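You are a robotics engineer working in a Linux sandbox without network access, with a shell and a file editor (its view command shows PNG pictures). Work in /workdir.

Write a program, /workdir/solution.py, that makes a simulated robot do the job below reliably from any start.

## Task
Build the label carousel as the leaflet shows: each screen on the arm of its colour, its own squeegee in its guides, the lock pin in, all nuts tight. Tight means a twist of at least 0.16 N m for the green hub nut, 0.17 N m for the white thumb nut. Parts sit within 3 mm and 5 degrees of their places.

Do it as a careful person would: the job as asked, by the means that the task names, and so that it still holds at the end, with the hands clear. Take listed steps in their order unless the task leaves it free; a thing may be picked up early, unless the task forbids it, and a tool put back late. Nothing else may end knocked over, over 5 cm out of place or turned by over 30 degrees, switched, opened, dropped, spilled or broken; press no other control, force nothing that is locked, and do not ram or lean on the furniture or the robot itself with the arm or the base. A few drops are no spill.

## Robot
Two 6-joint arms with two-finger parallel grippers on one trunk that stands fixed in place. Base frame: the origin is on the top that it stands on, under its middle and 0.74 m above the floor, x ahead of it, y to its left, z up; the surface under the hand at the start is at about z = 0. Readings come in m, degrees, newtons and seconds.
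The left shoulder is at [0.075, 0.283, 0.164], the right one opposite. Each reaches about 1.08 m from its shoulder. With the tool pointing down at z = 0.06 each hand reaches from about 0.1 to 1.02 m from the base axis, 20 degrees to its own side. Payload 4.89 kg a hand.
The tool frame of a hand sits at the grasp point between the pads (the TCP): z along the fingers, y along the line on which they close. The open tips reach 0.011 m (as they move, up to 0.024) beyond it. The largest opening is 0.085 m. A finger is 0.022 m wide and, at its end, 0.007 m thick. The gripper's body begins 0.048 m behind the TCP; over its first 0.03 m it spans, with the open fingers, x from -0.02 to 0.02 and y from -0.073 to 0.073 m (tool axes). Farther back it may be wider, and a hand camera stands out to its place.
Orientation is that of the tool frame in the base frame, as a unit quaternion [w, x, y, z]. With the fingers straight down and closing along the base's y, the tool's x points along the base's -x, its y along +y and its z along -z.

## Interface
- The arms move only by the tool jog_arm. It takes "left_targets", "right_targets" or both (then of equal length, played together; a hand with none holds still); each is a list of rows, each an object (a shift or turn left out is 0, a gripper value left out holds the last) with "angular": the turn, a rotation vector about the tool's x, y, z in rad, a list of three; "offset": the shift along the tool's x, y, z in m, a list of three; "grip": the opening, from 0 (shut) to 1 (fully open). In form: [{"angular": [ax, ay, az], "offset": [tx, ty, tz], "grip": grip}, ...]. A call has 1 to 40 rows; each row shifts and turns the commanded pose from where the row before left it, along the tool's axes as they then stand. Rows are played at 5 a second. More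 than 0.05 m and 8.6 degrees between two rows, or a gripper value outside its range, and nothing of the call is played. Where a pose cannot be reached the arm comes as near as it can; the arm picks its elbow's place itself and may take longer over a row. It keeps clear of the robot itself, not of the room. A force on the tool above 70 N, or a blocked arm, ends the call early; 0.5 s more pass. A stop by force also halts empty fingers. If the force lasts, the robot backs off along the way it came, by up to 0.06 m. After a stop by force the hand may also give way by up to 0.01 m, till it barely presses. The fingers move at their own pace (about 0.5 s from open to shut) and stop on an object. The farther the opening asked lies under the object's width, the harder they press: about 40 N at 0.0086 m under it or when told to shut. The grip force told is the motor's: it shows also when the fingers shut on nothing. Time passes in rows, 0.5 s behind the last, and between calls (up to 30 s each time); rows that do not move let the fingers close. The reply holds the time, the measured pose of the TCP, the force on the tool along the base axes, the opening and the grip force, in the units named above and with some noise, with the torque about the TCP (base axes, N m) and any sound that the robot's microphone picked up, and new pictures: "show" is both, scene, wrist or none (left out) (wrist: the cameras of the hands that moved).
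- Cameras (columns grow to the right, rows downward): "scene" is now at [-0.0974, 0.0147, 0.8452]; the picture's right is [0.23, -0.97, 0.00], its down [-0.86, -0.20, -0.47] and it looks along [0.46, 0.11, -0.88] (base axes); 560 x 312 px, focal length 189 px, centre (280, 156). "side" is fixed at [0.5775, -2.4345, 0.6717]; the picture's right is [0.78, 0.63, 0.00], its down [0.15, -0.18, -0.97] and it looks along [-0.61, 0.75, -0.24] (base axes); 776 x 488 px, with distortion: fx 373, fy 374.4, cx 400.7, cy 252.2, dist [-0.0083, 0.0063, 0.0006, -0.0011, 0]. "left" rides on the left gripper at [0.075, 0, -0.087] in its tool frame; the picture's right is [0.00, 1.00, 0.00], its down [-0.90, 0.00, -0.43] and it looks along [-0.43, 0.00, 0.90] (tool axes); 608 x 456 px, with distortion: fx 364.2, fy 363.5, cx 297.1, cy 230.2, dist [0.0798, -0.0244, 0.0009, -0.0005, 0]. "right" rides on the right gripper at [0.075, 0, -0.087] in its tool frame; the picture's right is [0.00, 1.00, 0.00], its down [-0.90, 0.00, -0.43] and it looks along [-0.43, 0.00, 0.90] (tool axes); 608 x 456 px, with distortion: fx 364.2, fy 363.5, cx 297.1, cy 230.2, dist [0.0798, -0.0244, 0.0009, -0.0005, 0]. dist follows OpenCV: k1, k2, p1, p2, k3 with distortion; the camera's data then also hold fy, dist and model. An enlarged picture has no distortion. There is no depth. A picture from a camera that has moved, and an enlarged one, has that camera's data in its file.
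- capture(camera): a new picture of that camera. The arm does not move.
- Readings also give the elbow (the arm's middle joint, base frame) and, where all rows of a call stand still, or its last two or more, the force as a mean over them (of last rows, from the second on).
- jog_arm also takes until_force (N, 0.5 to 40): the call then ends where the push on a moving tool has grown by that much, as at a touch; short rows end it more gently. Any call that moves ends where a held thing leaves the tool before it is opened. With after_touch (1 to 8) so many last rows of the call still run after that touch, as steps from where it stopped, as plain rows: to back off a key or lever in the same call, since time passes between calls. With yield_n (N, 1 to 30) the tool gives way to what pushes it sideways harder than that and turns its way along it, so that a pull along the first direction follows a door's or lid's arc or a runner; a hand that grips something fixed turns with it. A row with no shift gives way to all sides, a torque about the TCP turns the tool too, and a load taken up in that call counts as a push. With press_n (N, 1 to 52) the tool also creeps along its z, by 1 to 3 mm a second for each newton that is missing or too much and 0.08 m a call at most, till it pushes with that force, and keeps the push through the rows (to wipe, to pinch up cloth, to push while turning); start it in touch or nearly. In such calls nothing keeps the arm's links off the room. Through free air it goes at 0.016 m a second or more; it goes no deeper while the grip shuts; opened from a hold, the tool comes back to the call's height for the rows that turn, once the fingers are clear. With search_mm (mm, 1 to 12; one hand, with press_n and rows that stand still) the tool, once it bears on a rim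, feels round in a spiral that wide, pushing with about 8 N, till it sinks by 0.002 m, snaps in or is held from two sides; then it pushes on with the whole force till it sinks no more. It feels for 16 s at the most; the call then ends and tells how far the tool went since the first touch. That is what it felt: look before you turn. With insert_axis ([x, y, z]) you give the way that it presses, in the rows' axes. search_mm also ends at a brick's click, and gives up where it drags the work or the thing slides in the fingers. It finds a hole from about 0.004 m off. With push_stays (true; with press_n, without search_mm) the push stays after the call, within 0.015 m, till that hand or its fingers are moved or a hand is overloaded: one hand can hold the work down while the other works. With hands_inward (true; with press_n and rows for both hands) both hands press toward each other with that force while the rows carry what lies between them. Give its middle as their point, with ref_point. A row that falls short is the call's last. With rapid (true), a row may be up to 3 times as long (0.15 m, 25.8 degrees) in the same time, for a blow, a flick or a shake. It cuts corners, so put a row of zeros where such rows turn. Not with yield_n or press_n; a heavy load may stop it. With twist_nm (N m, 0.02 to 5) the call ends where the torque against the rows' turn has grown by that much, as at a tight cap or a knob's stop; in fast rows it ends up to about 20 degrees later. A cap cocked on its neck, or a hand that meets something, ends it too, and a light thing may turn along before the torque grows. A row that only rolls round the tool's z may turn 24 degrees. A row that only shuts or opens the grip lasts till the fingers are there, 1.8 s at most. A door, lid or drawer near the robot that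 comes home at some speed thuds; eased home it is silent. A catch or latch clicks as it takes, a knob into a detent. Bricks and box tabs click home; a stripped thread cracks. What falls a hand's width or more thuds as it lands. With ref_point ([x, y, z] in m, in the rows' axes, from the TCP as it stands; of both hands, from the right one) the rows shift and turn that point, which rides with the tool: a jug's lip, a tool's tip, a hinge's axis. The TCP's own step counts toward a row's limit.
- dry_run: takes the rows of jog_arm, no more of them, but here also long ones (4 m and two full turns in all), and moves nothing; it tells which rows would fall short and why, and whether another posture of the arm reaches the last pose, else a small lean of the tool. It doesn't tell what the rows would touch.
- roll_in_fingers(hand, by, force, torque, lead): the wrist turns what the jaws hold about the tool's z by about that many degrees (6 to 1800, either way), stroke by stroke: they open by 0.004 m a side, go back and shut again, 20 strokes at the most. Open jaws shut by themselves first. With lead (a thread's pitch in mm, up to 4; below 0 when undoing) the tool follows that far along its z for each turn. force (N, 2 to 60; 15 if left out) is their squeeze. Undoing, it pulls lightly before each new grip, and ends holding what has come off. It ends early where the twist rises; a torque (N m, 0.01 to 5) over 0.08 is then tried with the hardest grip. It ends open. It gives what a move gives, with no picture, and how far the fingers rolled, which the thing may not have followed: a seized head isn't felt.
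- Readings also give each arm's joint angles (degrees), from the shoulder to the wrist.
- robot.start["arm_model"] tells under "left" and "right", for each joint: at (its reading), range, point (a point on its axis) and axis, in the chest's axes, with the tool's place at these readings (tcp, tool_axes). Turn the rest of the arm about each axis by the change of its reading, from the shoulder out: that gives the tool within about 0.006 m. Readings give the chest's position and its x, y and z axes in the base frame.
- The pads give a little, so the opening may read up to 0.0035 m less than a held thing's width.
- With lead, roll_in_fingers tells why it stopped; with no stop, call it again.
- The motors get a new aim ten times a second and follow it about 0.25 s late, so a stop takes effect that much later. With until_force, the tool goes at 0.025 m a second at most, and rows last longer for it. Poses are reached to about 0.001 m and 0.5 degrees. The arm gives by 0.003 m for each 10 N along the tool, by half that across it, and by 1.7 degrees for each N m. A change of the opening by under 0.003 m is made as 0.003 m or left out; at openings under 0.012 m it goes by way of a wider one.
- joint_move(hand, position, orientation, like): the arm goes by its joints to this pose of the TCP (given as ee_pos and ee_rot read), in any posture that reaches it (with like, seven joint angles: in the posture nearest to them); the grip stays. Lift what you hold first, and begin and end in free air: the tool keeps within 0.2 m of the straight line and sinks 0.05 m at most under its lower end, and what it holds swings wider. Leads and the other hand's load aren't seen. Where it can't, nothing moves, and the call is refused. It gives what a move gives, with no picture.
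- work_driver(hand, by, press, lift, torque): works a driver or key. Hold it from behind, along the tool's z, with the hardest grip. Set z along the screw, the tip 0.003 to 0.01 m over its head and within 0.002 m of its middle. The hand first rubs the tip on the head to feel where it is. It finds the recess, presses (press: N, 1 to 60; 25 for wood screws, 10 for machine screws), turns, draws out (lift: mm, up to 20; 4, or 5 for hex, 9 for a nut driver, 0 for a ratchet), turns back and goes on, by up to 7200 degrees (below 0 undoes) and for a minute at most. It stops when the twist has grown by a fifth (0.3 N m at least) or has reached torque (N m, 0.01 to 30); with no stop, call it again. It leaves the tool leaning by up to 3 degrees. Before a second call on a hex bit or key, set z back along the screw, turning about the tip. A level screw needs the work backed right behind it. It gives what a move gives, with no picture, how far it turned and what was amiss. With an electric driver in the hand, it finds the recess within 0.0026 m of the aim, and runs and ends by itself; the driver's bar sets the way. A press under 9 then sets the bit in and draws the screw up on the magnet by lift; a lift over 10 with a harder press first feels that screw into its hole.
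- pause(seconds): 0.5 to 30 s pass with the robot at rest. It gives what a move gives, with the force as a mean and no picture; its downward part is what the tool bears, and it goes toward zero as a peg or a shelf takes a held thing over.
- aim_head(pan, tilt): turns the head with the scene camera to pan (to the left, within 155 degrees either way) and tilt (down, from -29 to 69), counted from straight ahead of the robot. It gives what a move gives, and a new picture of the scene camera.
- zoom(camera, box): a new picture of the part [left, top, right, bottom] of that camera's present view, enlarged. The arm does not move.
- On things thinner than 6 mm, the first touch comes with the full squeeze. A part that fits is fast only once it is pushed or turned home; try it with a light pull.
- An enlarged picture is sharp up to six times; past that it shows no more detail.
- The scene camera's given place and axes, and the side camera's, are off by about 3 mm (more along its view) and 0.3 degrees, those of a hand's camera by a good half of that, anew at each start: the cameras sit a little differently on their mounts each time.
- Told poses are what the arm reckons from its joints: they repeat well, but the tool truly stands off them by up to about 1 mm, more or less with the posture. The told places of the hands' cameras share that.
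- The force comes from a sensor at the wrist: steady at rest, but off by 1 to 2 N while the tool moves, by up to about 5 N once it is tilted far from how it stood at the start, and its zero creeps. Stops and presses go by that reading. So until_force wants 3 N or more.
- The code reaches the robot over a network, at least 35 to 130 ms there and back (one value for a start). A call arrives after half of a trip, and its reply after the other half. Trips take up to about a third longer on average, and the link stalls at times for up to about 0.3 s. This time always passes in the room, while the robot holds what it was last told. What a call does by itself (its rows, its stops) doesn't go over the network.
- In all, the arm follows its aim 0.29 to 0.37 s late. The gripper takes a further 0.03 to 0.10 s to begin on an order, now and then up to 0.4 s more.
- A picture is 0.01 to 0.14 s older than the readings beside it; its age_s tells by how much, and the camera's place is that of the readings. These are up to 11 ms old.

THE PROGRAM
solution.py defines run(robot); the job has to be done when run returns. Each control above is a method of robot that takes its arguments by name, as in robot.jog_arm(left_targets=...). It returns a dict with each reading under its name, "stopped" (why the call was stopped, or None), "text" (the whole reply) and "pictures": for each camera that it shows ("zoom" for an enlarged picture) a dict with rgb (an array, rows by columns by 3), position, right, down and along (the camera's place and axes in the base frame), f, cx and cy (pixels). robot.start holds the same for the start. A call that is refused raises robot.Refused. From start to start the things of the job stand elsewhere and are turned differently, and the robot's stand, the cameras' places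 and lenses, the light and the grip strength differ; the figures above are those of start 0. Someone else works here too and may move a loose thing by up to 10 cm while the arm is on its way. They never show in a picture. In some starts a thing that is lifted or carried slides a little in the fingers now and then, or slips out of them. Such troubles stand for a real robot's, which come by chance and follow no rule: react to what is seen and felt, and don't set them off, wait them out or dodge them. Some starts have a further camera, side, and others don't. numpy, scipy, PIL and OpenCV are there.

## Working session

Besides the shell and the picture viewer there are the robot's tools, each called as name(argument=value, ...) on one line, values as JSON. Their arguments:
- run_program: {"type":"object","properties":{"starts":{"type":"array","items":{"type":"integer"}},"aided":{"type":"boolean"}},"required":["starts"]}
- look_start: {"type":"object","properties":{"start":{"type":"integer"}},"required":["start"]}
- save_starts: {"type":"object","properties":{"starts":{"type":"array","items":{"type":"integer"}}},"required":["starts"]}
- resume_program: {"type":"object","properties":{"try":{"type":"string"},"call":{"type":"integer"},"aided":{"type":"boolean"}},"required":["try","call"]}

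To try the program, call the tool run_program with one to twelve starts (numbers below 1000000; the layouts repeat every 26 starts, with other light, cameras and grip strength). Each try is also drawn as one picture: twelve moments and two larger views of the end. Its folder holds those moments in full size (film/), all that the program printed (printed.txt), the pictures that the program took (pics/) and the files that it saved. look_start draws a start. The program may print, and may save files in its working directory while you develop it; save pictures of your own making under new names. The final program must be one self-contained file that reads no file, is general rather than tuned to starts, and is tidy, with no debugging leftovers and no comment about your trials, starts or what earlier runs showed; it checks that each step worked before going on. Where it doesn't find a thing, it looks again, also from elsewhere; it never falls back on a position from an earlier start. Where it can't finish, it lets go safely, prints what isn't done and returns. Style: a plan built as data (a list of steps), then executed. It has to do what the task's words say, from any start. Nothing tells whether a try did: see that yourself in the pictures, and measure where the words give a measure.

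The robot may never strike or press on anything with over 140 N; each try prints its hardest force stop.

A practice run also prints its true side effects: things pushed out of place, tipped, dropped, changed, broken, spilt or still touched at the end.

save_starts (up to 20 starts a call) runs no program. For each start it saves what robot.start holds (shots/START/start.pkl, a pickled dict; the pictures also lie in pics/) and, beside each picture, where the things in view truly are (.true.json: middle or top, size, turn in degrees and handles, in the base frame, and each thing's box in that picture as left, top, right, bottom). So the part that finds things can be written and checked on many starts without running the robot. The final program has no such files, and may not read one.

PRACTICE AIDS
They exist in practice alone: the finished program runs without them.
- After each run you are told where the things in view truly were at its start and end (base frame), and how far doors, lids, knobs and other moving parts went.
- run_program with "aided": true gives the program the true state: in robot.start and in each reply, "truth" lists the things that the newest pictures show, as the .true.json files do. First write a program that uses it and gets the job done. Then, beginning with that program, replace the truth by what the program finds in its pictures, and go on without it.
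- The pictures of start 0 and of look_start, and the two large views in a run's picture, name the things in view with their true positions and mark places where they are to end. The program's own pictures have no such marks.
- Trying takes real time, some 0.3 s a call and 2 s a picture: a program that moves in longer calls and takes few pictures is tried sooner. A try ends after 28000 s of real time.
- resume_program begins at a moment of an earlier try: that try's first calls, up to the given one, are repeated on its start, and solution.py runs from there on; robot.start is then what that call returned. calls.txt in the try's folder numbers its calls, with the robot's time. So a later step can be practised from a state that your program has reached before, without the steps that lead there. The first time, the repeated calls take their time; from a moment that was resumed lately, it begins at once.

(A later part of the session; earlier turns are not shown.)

run_program(starts=[0])

```text
start 0: the program ran to its end; ended at 127 s after 91 calls; force stops 0; side effects: none; picture: runs/006_start0/film.png
truly, at the start (base frame, m): carousel base middle [0.339, 0.26, 0.047], turned -90.0 degrees; white platen middle [0.379, 0.152, 0.006], turned -81.0 degrees; four-armed rotor middle [0.4, 0.498, 0.017], turned -90.0 degrees; white collar middle [0.621, -0.036, 0.004], turned 137.0 degrees; yellow screen middle [0.523, 0.124, 0.014], turned 3.0 degrees; small yellow squeegee middle [0.517, -0.019, 0.033], turned -90.0 degrees; red screen middle [0.27, 0.367, 0.014], turned 90.0 degrees; small red squeegee middle [0.449, -0.019, 0.033], turned -90.0 degrees; blue screen middle [0.528, 0.404, 0.014], turned 179.0 degrees; small blue squeegee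 middle [0.551, -0.019, 0.033], turned -90.0 degrees; black screen middle [0.275, 0.117, 0.014], turned 0.0 degrees; small black squeegee middle [0.483, -0.019, 0.033], turned -90.0 degrees; orange lock pin middle [0.556, 0.262, 0.007], turned 24.0 degrees; green hub nut middle [0.14, 0.128, 0.008], turned 28.0 degrees; white thumb nut middle [0.54, -0.114, 0.008], turned 53.0 degrees; carousel leaflet middle [0.692, 0.26, 0.133], turned -90.0 degrees
truly, at the end (base frame, m): carousel base middle [0.339, 0.26, 0.047], turned -90.0 degrees; white platen middle [0.379, 0.152, 0.006], turned -81.0 degrees; brass bearing ring middle [0.366, 0.036, 0.004], turned 55.0 degrees; four-armed rotor middle [0.4, 0.498, 0.017], turned -90.0 degrees; yellow screen middle [0.523, 0.124, 0.014], turned 3.0 degrees; small yellow squeegee middle [0.517, -0.019, 0.033], turned -90.0 degrees; red screen middle [0.27, 0.367, 0.014], turned 90.0 degrees; small red squeegee middle [0.449, -0.019, 0.033], turned -90.0 degrees; blue screen middle [0.528, 0.404, 0.014], turned 179.0 degrees; small blue squeegee middle [0.551, -0.019, 0.033], turned -90.0 degrees; black screen middle [0.275, 0.117, 0.014], turned 0.0 degrees; small black squeegee middle [0.483, -0.019, 0.033], turned -90.0 degrees; green hub nut middle [0.14, 0.128, 0.008], turned 28.0 degrees; white thumb nut middle [0.54, -0.114, 0.008], turned 53.0 degrees; white thumb nut middle [0.122, -0.058, 0.008], turned -161.0 degrees; white thumb nut middle [0.184, 0.196, 0.008], turned -103.0 degrees
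truly, parts that move: light switch rocker turns from -7 (shut) to 7 (open) degrees: 7 at the start, 7 to 7 on the way, 7 at the end
t: 85.9
left_ee_pos: [0.4503, 0.2501, 0.2501]
left_ee_rot: [-0.002, -0.002, 1.0, 0.0]
left_ft_force: [0.0, -0.5, -0.3]
left_moment: [0.08, 0.03, 0.01]
left_opening: 0.0853
left_finger_force: 0.1
left_joint angles: [5.1, -10.4, 0.0, 113.6, 103.0, 90.0, 5.4]
left_elbow: [-0.0171, 0.42, 0.582]
right_ee_pos: [0.4492, -0.0793, 0.4059]
right_ee_rot: [-0.324, 0.631, -0.626, -0.324]
right_ft_force: [0.4, -2.7, -1.3]
right_moment: [0.35, 0.01, 0.19]
right_opening: 0.0853
right_finger_force: 0.1
right_joint angles: [1.3, -13.2, 0.0, 108.3, 96.6, 35.4, -88.3]
right_elbow: [-0.0371, -0.4149, 0.5779]
right joints allow a turn about the tool's z of: [260.0, -80.0]
chest position: [-0.0002, -0.0001, 0.164]
chest axes: [[1.0, 0.0, 0.0], [0.0, 1.0, 0.0], [0.0, 0.0, 1.0]]
head pan, tilt: [13.2, 62.0]
0.085 0.0853
0.045 0.0452
0.024 0.0245
0.01 0.0105
0.085 [0.4913, 0.2649, 0.0108] [0.1, 0.0, 0.5] 0.0853 stopped in row 17 (left hand): the force on the tool changed by as much as was asked; the commanded pose now lies on the row's line, as far along as the tool got
0.06 [0.4896, 0.2643, 0.0188] [0.3, -0.6, 0.7] 0.0605 stopped in row 13 (left hand): the force on the tool changed by as much as was asked; the commanded pose now lies on the row's line, as far along as the tool got
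0.04 [0.4901, 0.2654, 0.0224] [0.6, -0.2, 0.5] 0.0405 stopped in row 11 (left hand): the force on the tool changed by as much as was asked; the commanded pose now lies on the row's line, as far along as the tool got
0.03 [0.4898, 0.2645, 0.0235] [0.7, -0.2, 1.1] 0.0303 stopped in row 11 (left hand): the force on the tool changed by as much as was asked; the commanded pose now lies on the row's line, as far along as the tool got
0.015 [0.4907, 0.2654, 0.0241] [0.9, -0.7, 0.8] 0.0153 stopped in row 10 (left hand): the force on the tool changed by as much as was asked; the commanded pose now lies on the row's line, as far along as the tool got
```

```bash
cd /workdir; cat > dev/mont.py <<'EOF'
import sys,cv2,numpy as np
# mont.py out cols width files...
out,cols,w=sys.argv[1],int(sys.argv[2]),int(sys.argv[3]); ims=[]
for f in sys.argv[4:]:
    i=cv2.imread(f); i=cv2.resize(i,(w,w*3//4),interpolation=cv2.INTER_AREA if i.shape[1]>w else cv2.INTER_CUBIC); cv2.putText(i,f.split('/')[-1][:-4],(3,14),0,0.45,(255,0,255),1); ims.append(i)
while len(ims)%cols: ims.append(ims[0]*0)
cv2.imwrite(out,np.vstack([np.hstack(ims[i:i+cols]) for i in range(0,len(ims),cols)]))
EOF
cd runs/006_start0; python3 ../../dev/mont.py ../../pics/m1.png 3 608 rotor_[0-2].png yellow_[0-2].png rack_[0-2].png;  python3 ../../dev/mont.py ../../pics/m2.png 4 420 block_?.png platen_?.png ring_?.png thumb_?.png collar_?.png pin_?.png hub_?.png wall.png; python3 ../../dev/mont.py ../../pics/m3.png 3 560 grip_*.png
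```

```text
(no output)
```

View /workdir/pics/m1.png

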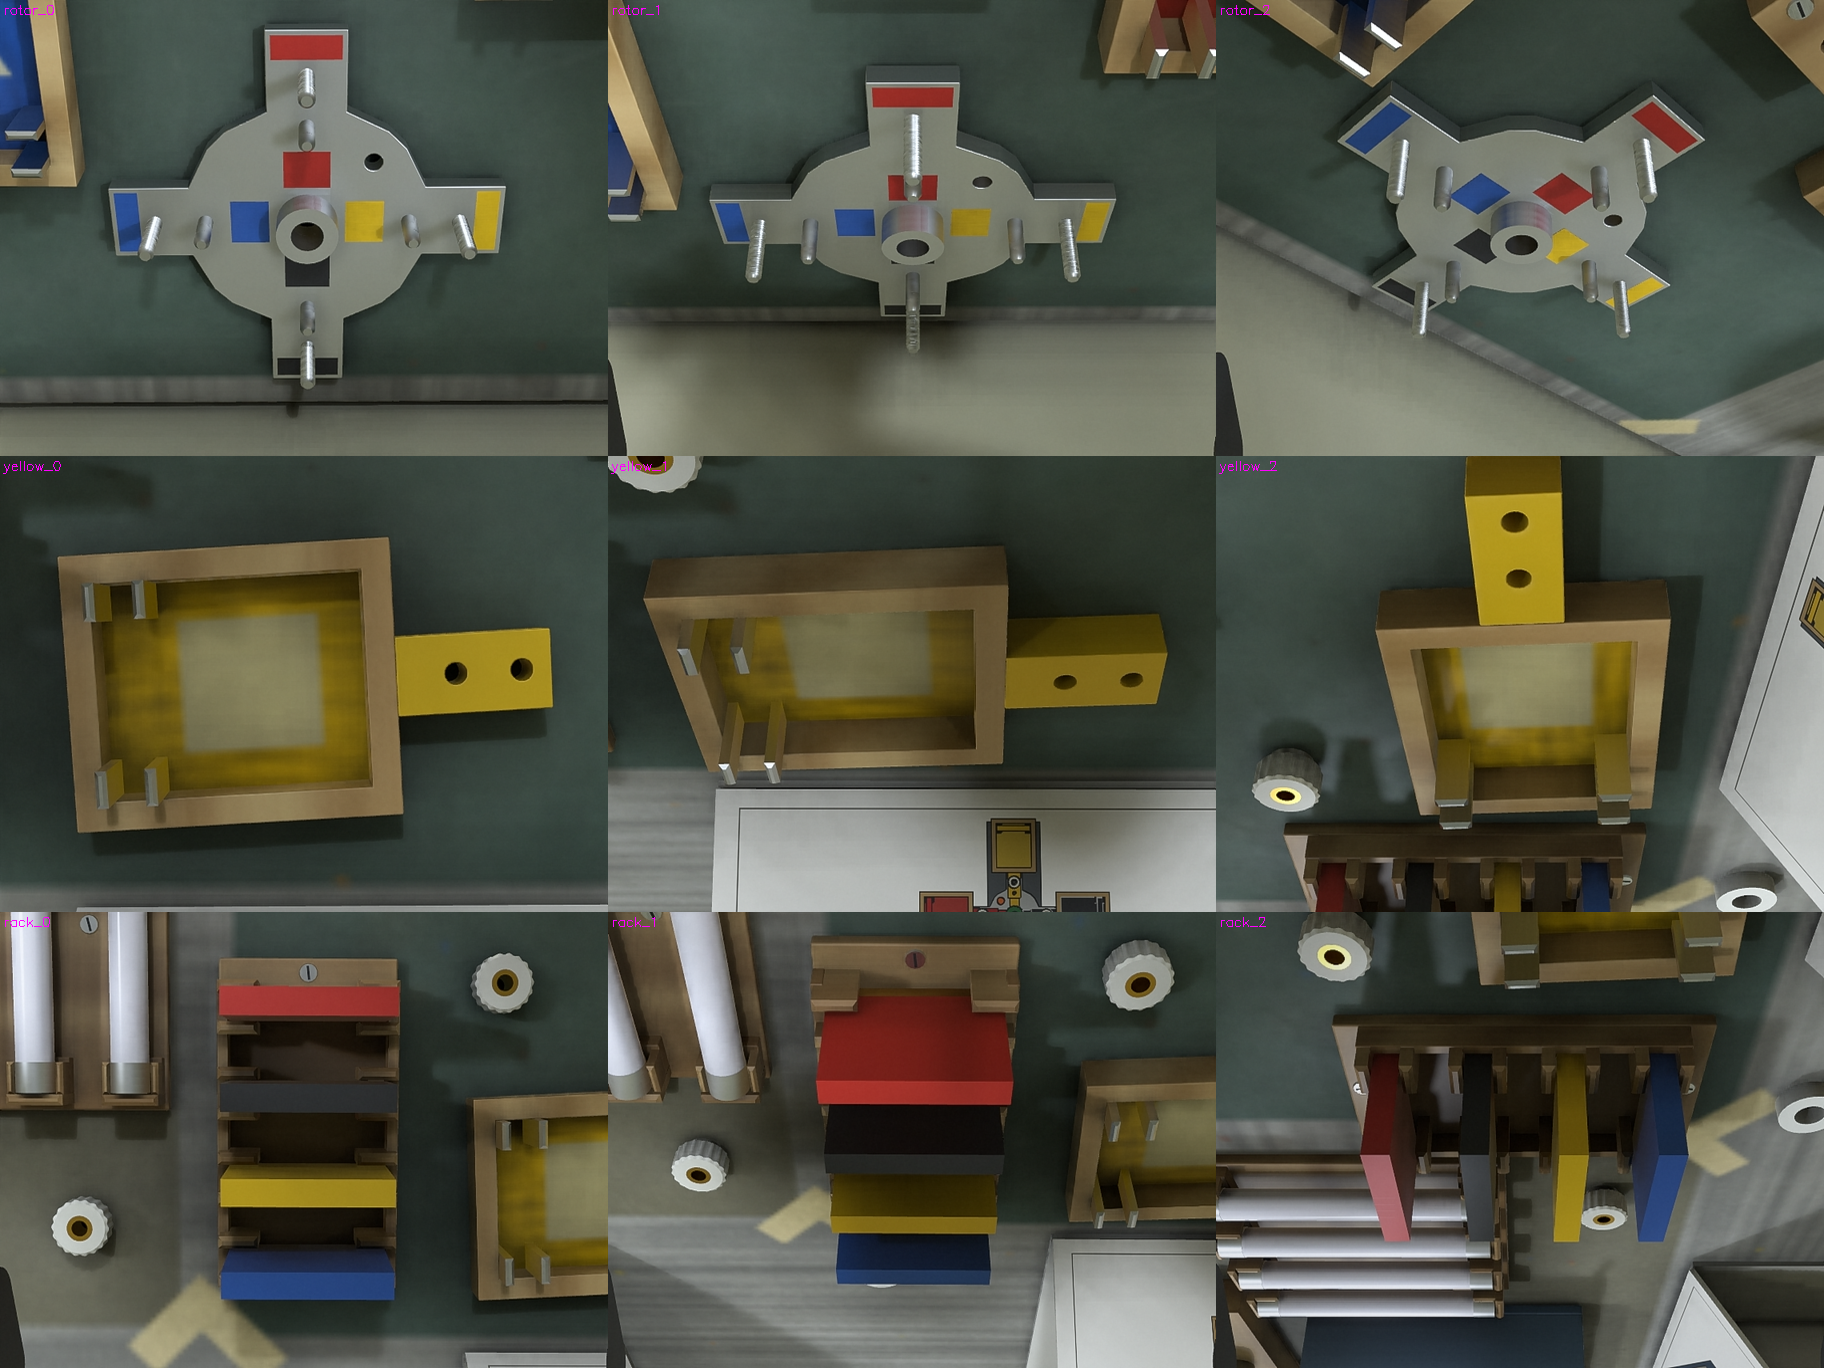

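View /workdir/pics/m2.png

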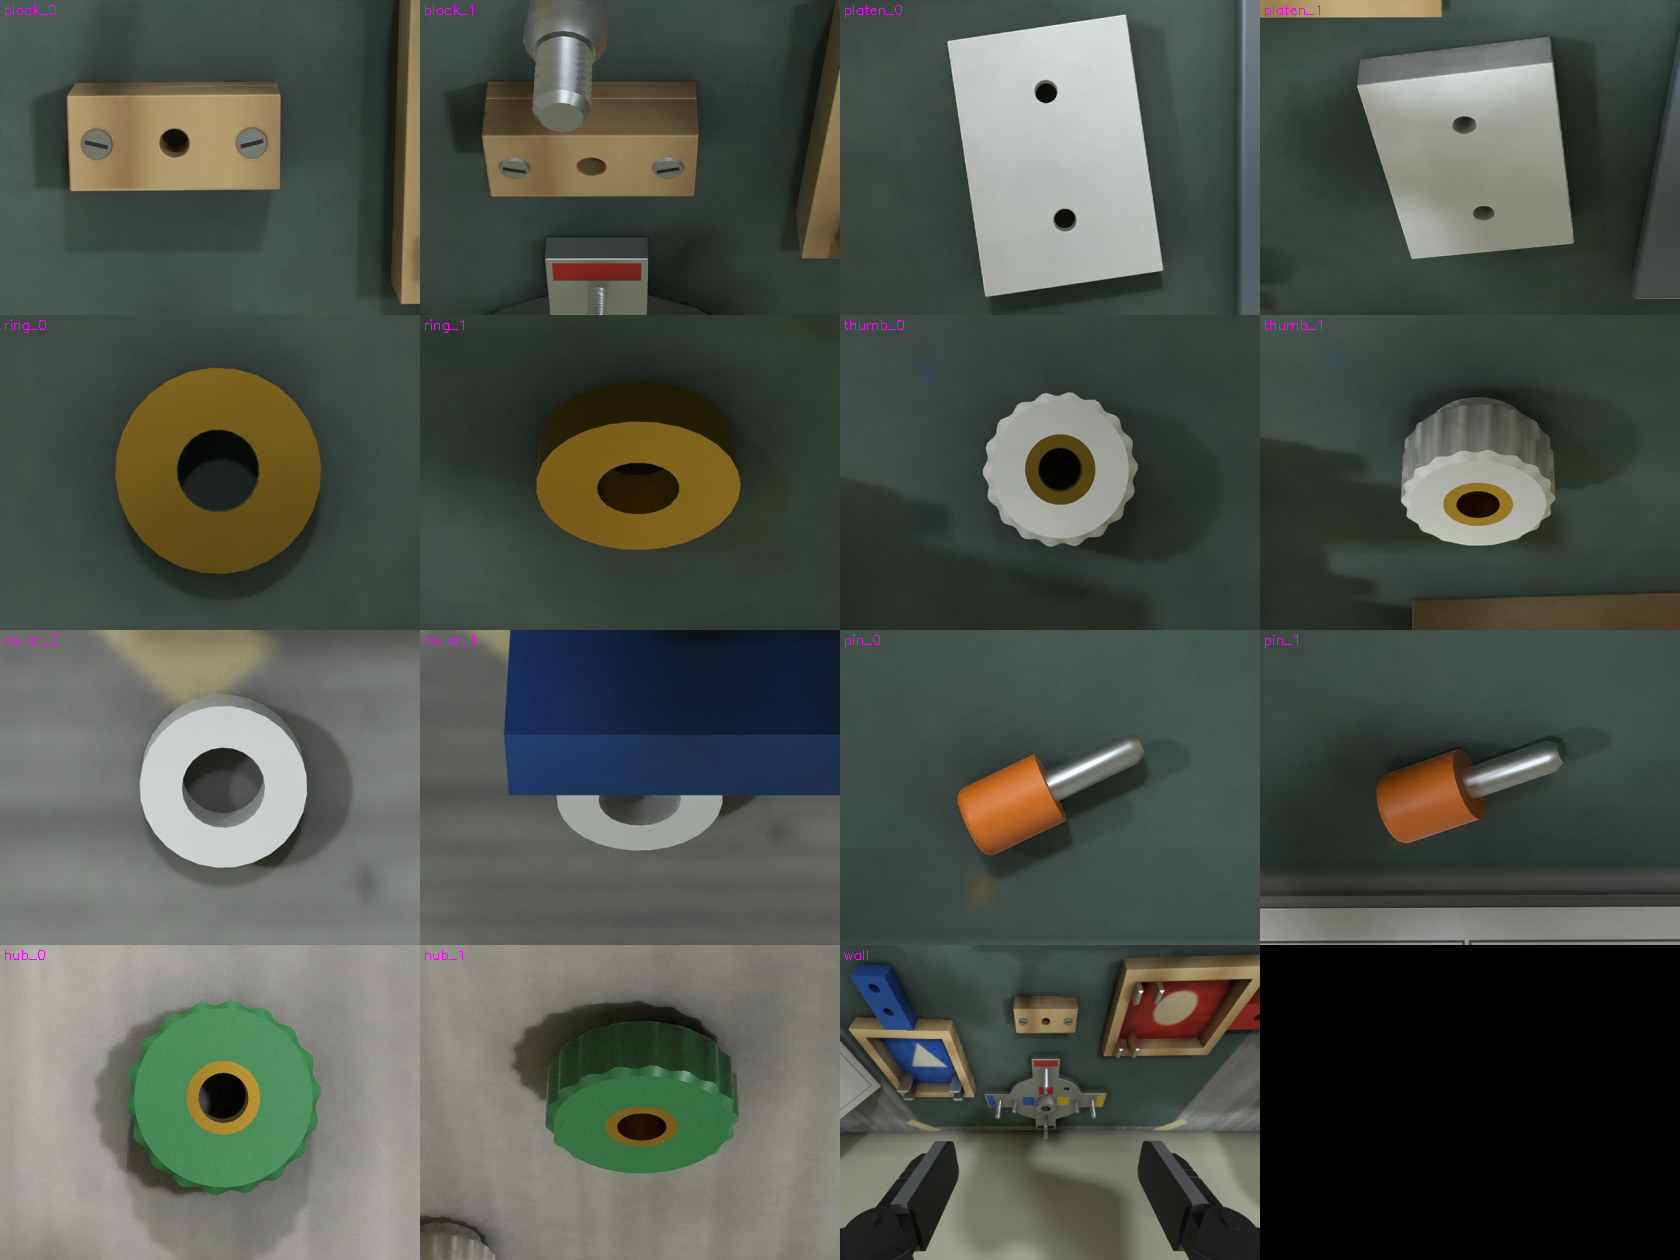

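View /workdir/pics/m3.png

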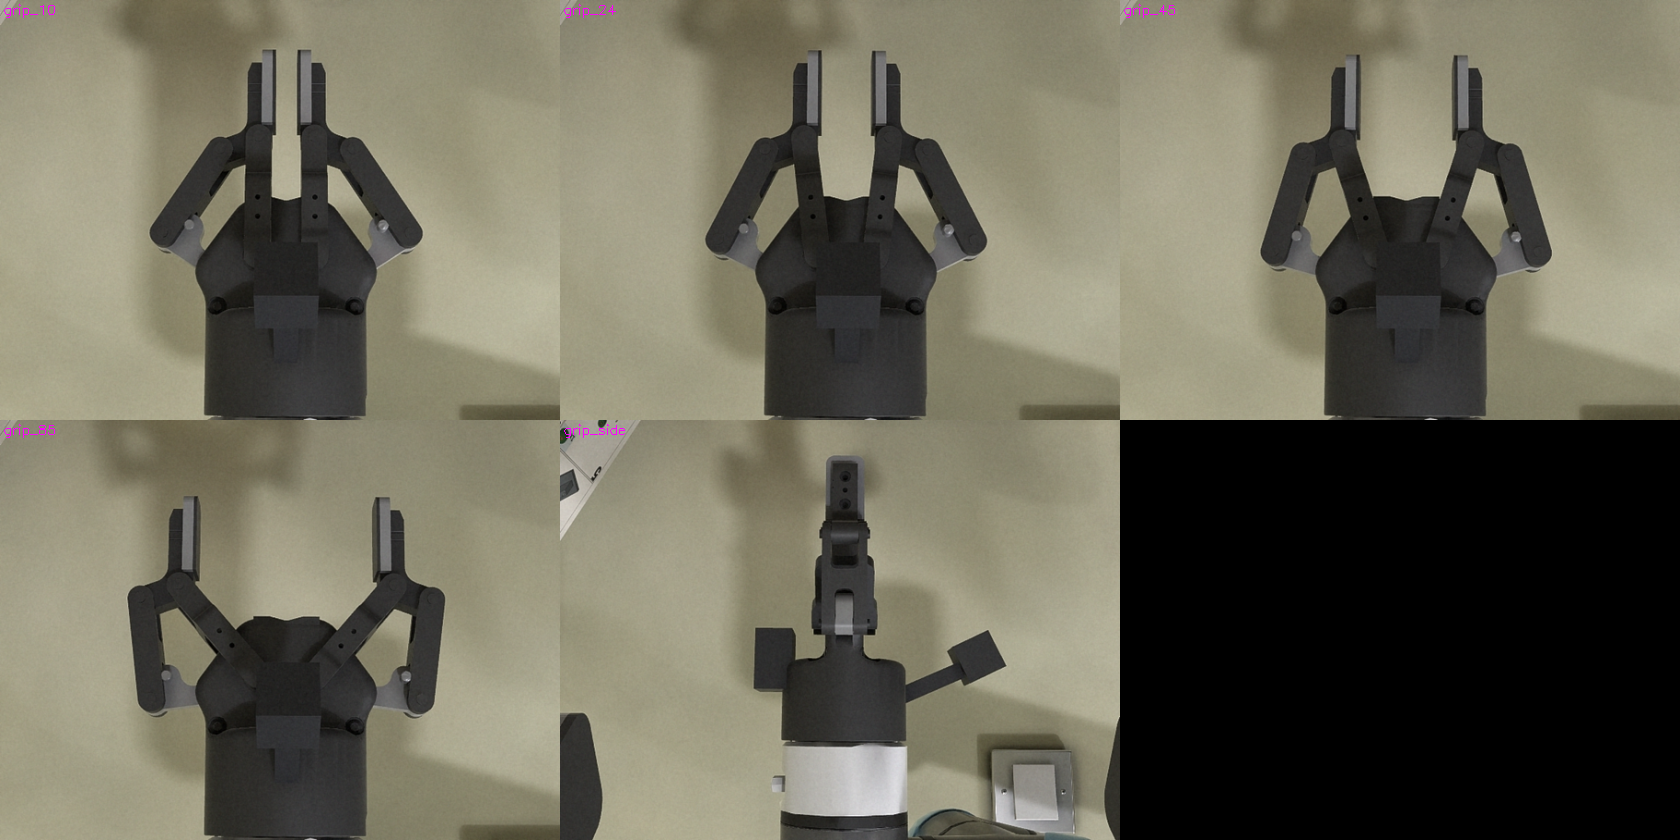

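```bash
cd /workdir
cat > dev/rect.py <<'EOF'
import sys,pickle,numpy as np,cv2
def load(n): return pickle.load(open(n,'rb'))
def proj(p,X):
    d=np.asarray(X)-p['position']; z=d@p['along']
    return np.stack([p['cx']+p['f']*(d@p['right'])/z, p['cy']+p['f']*(d@p['down'])/z],-1)
def ray(p,u,v):
    d=p['along']+p['right']*(u-p['cx'])/p['f']+p['down']*(v-p['cy'])/p['f']; return p['position'],d/np.linalg.norm(d)
def onplane(p,u,v,ax,val):
    o,d=ray(p,u,v); return o+d*(val-o[ax])/d[ax]
def tri(*obs):
    A=np.zeros((3,3)); b=np.zeros(3)
    for p,u,v in obs:
        o,d=ray(p,u,v); M=np.eye(3)-np.outer(d,d); A+=M; b+=M@o
    return np.linalg.solve(A,b)
def rect(p,o,a,b,n,res):
    i,j=np.meshgrid(np.arange(n[0])-n[0]/2,np.arange(n[1])-n[1]/2)
    X=np.array(o)+res*(i[...,None]*np.array(a)+j[...,None]*np.array(b)); uv=proj(p,X).astype(np.float32)
    return cv2.remap(p['rgb'][...,::-1],uv[...,0],uv[...,1],cv2.INTER_CUBIC)
EOF
python3 - <<'EOF'
import sys; sys.path.insert(0,'dev')
from rect import *
from base import quat2R
np.set_printoptions(precision=4,suppress=True)
for s in range(6):
    d=load(f'shots/{s}/start.pkl')
    for h in ('left','right'):
        R=np.array(d['arm_model'][h]['tool_axes']).T; p=d['pictures'][h]
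        print(s,h,R.T@(p['position']-d[h+'_ee_pos']),R.T@p['right'],R.T@p['along'])
D='runs/006_start0/'
P=lambda n: load(D+n+'.pkl')
r0,r1,r2=P('rotor_0'),P('rotor_1'),P('rotor_2')
print('boss',tri((r0,307,237),(r1,912-608,247),(r2,1521-1216,245)))
print('lock',tri((r0,374,162),(r1,982-608,182),(r2,1612-1216,220)))
print('stud y',tri((r0,470,254),(r1,1074-608,277),(r2,1624-1216,332)))
print('dowel y',tri((r0,413,242),(r1,1018-608,260),(r2,1590-1216,297)))
y0,y1,y2=P('yellow_0'),P('yellow_1'),P('yellow_2')
print('hole1',tri((y0,521,669-456),(y1,1131-608,680-456),(y2,1514-1216,521-456)))
print('hole2',tri((y0,455,673-456),(y1,1065-608,682-456),(y2,1518-1216,578-456)))
print('corner',tri((y0,388,538-456),(y1,1007-608,583-456),(y2,1376-1216,631-456)))
for n,(u,v) in dict(c1=(58,557),c2=(388,538),c3=(403,813),c4=(78,832),i1=(362,569),i2=(374,785),t1=(549,629),t2=(553,706)).items(): print(n,onplane(y0,u,v-456,2,0.014))
print('guide',tri((y0,150,789-456),(y1,772-608,773-456)), tri((y0,100,790-456),(y1,727-608,773-456)), tri((y0,138,599-456),(y1,741-608,660-456)))
w=P('wall'); print('table edge',onplane(r0,300,403,2,0),'mat edge',onplane(r0,200,375,2,0))
g=P('grip_side'); 
ims=[rect(g,[0.45,0.25,0.32],[-1,0,0],[0,0,-1],(500,500),0.0005)]
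for n in ('85','24'): ims.append(rect(P('grip_'+n),[0.45,0.25,0.32],[-1,0,0],[0,0,-1],(500,500),0.0005))
for im in ims:
    im[:]=np.clip(im*1.6,0,255)
    for k in range(10,500,40):
        cv2.line(im,(k,0),(k,500),(0,0,255) if k==250 else (255,200,0),1); 
    for k in range(30,500,40):
        cv2.line(im,(0,k),(500,k),(0,0,255) if k==390 else (255,200,0),1); 
cv2.imwrite('pics/m1.png',np.hstack(ims))
for u,v in ((992,750),(1072,750),(992,827),(1014,765),(1054,820)): print(onplane(g,(u-560)*608/560,(v-420)*608/560,1,0.59))
EOF
```

```text
0 left [ 0.0753 -0.0007 -0.0869] [ 0.0008  1.     -0.0005] [-0.4312  0.0008  0.9023]
0 right [ 0.0736  0.0009 -0.0861] [ 0.0009  1.     -0.0006] [-0.4314  0.0009  0.9021]
1 left [ 0.075  -0.0005 -0.0872] [0.0018 1.     0.0005] [-0.4301  0.0003  0.9028]
1 right [ 0.0739  0.0009 -0.0861] [0.0014 1.     0.0005] [-0.4299  0.0002  0.9029]
2 left [ 0.0754 -0.0008 -0.0871] [0.0006 1.     0.0003] [-0.431   0.0001  0.9024]
2 right [ 0.0736  0.0007 -0.0862] [0.0007 1.     0.0002] [-0.4308  0.      0.9024]
3 left [ 0.0751 -0.0004 -0.0866] [-0.0011  1.     -0.0005] [-0.4293 -0.0001  0.9032]
3 right [ 0.0737  0.001  -0.0863] [-0.0012  1.     -0.0005] [-0.4294 -0.0002  0.903 ]
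4 left [ 0.0754 -0.0005 -0.0868] [0.001  1.     0.0006] [-0.4296 -0.0001  0.9031]
4 right [ 0.0736  0.001  -0.0862] [0.0007 1.     0.0007] [-0.4296 -0.0004  0.903 ]
5 left [ 0.0752 -0.0007 -0.0868] [ 0.0005  1.     -0.0005] [-0.4286  0.0007  0.9035]
5 right [ 0.0734  0.0008 -0.0861] [ 0.0007  1.     -0.0004] [-0.4284  0.0007  0.9036]
boss [0.3999 0.4984 0.0181]
lock [0.3741 0.4726 0.0057]
stud y [0.3387 0.4985 0.031 ]
dowel y [0.3595 0.4982 0.0234]
hole1 [0.5204 0.1901 0.0145]
hole2 [0.5215 0.17   0.0145]
corner [0.4803 0.1491 0.0143]
c1 [0.4844 0.0489 0.014 ]
c2 [0.479  0.1495 0.014 ]
c3 [0.5636 0.1542 0.014 ]
c4 [0.5692 0.0535 0.014 ]
i1 [0.4884 0.1415 0.014 ]
i2 [0.5548 0.1453 0.014 ]
t1 [0.5069 0.1988 0.014 ]
t2 [0.5305 0.2003 0.014 ]
guide [0.5537 0.078  0.0267] [0.554  0.0633 0.0265] [0.4976 0.0754 0.027 ]
table edge [ 0.4029  0.5951 -0.    ] mat edge [0.4475 0.5791 0.    ]
[0.2865 0.59   0.411 ]
[0.2015 0.59   0.4107]
[0.2889 0.59   0.4898]
[0.2637 0.59   0.4265]
[0.2239 0.59   0.4825]
```

View /workdir/pics/m1.png

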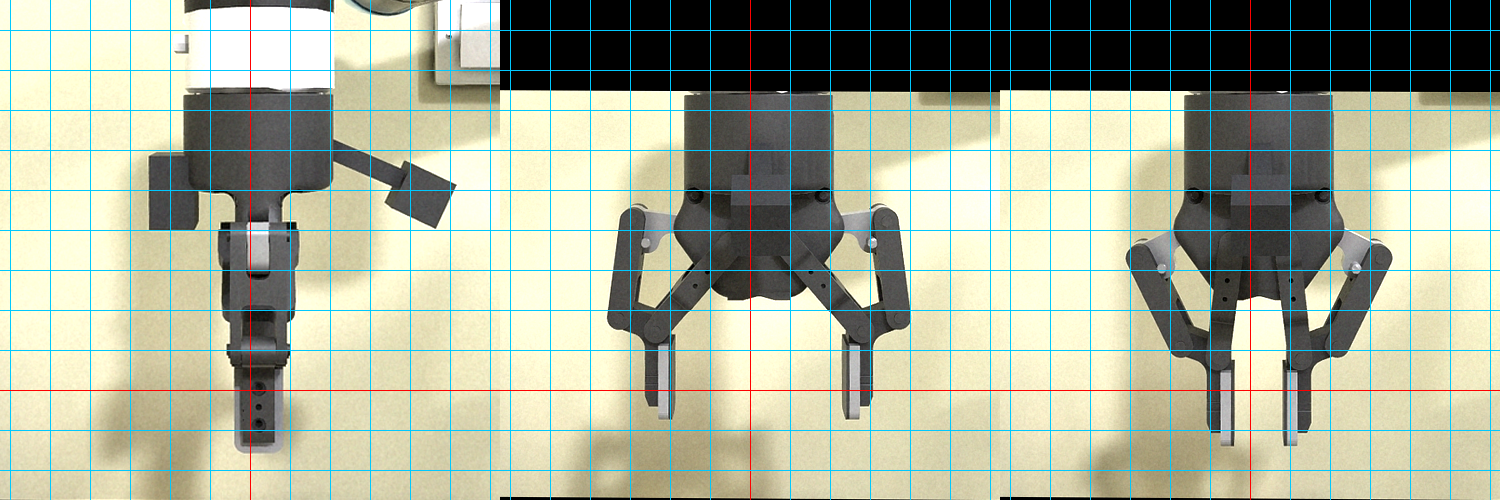

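```bash
cd /workdir
python3 - <<'EOF'
import sys; sys.path.insert(0,'dev')
from rect import *
np.set_printoptions(precision=4,suppress=True)
D='runs/006_start0/'
P=lambda n: load(D+n+'.pkl')
ims=[]
for n,c,a in (('base_1',[0.4,0.26,0.05],[-1,0,0]),('base_2',[0.4,0.26,0.05],[0,1,0]),('base2_1',[0.28,0.26,0.05],[-1,0,0])):
    im=rect(P(n),c,a,[0,0,-1],(600,600),0.0002); im[:]=np.clip(im*1.5,0,255)
    for k in range(0,600,50):
        cv2.line(im,(k,0),(k,600),(0,0,255) if k==300 else (255,200,0),1); cv2.line(im,(0,k),(600,k),(0,0,255) if k==550 else (255,200,0),1)
    ims.append(im)
cv2.imwrite('pics/m1.png',np.hstack(ims))
EOF
cd runs/006_start0;  python3 ../../dev/mont.py ../../pics/m2.png 3 608 base_?.png base2_?.png
```

```text
(no output)
```

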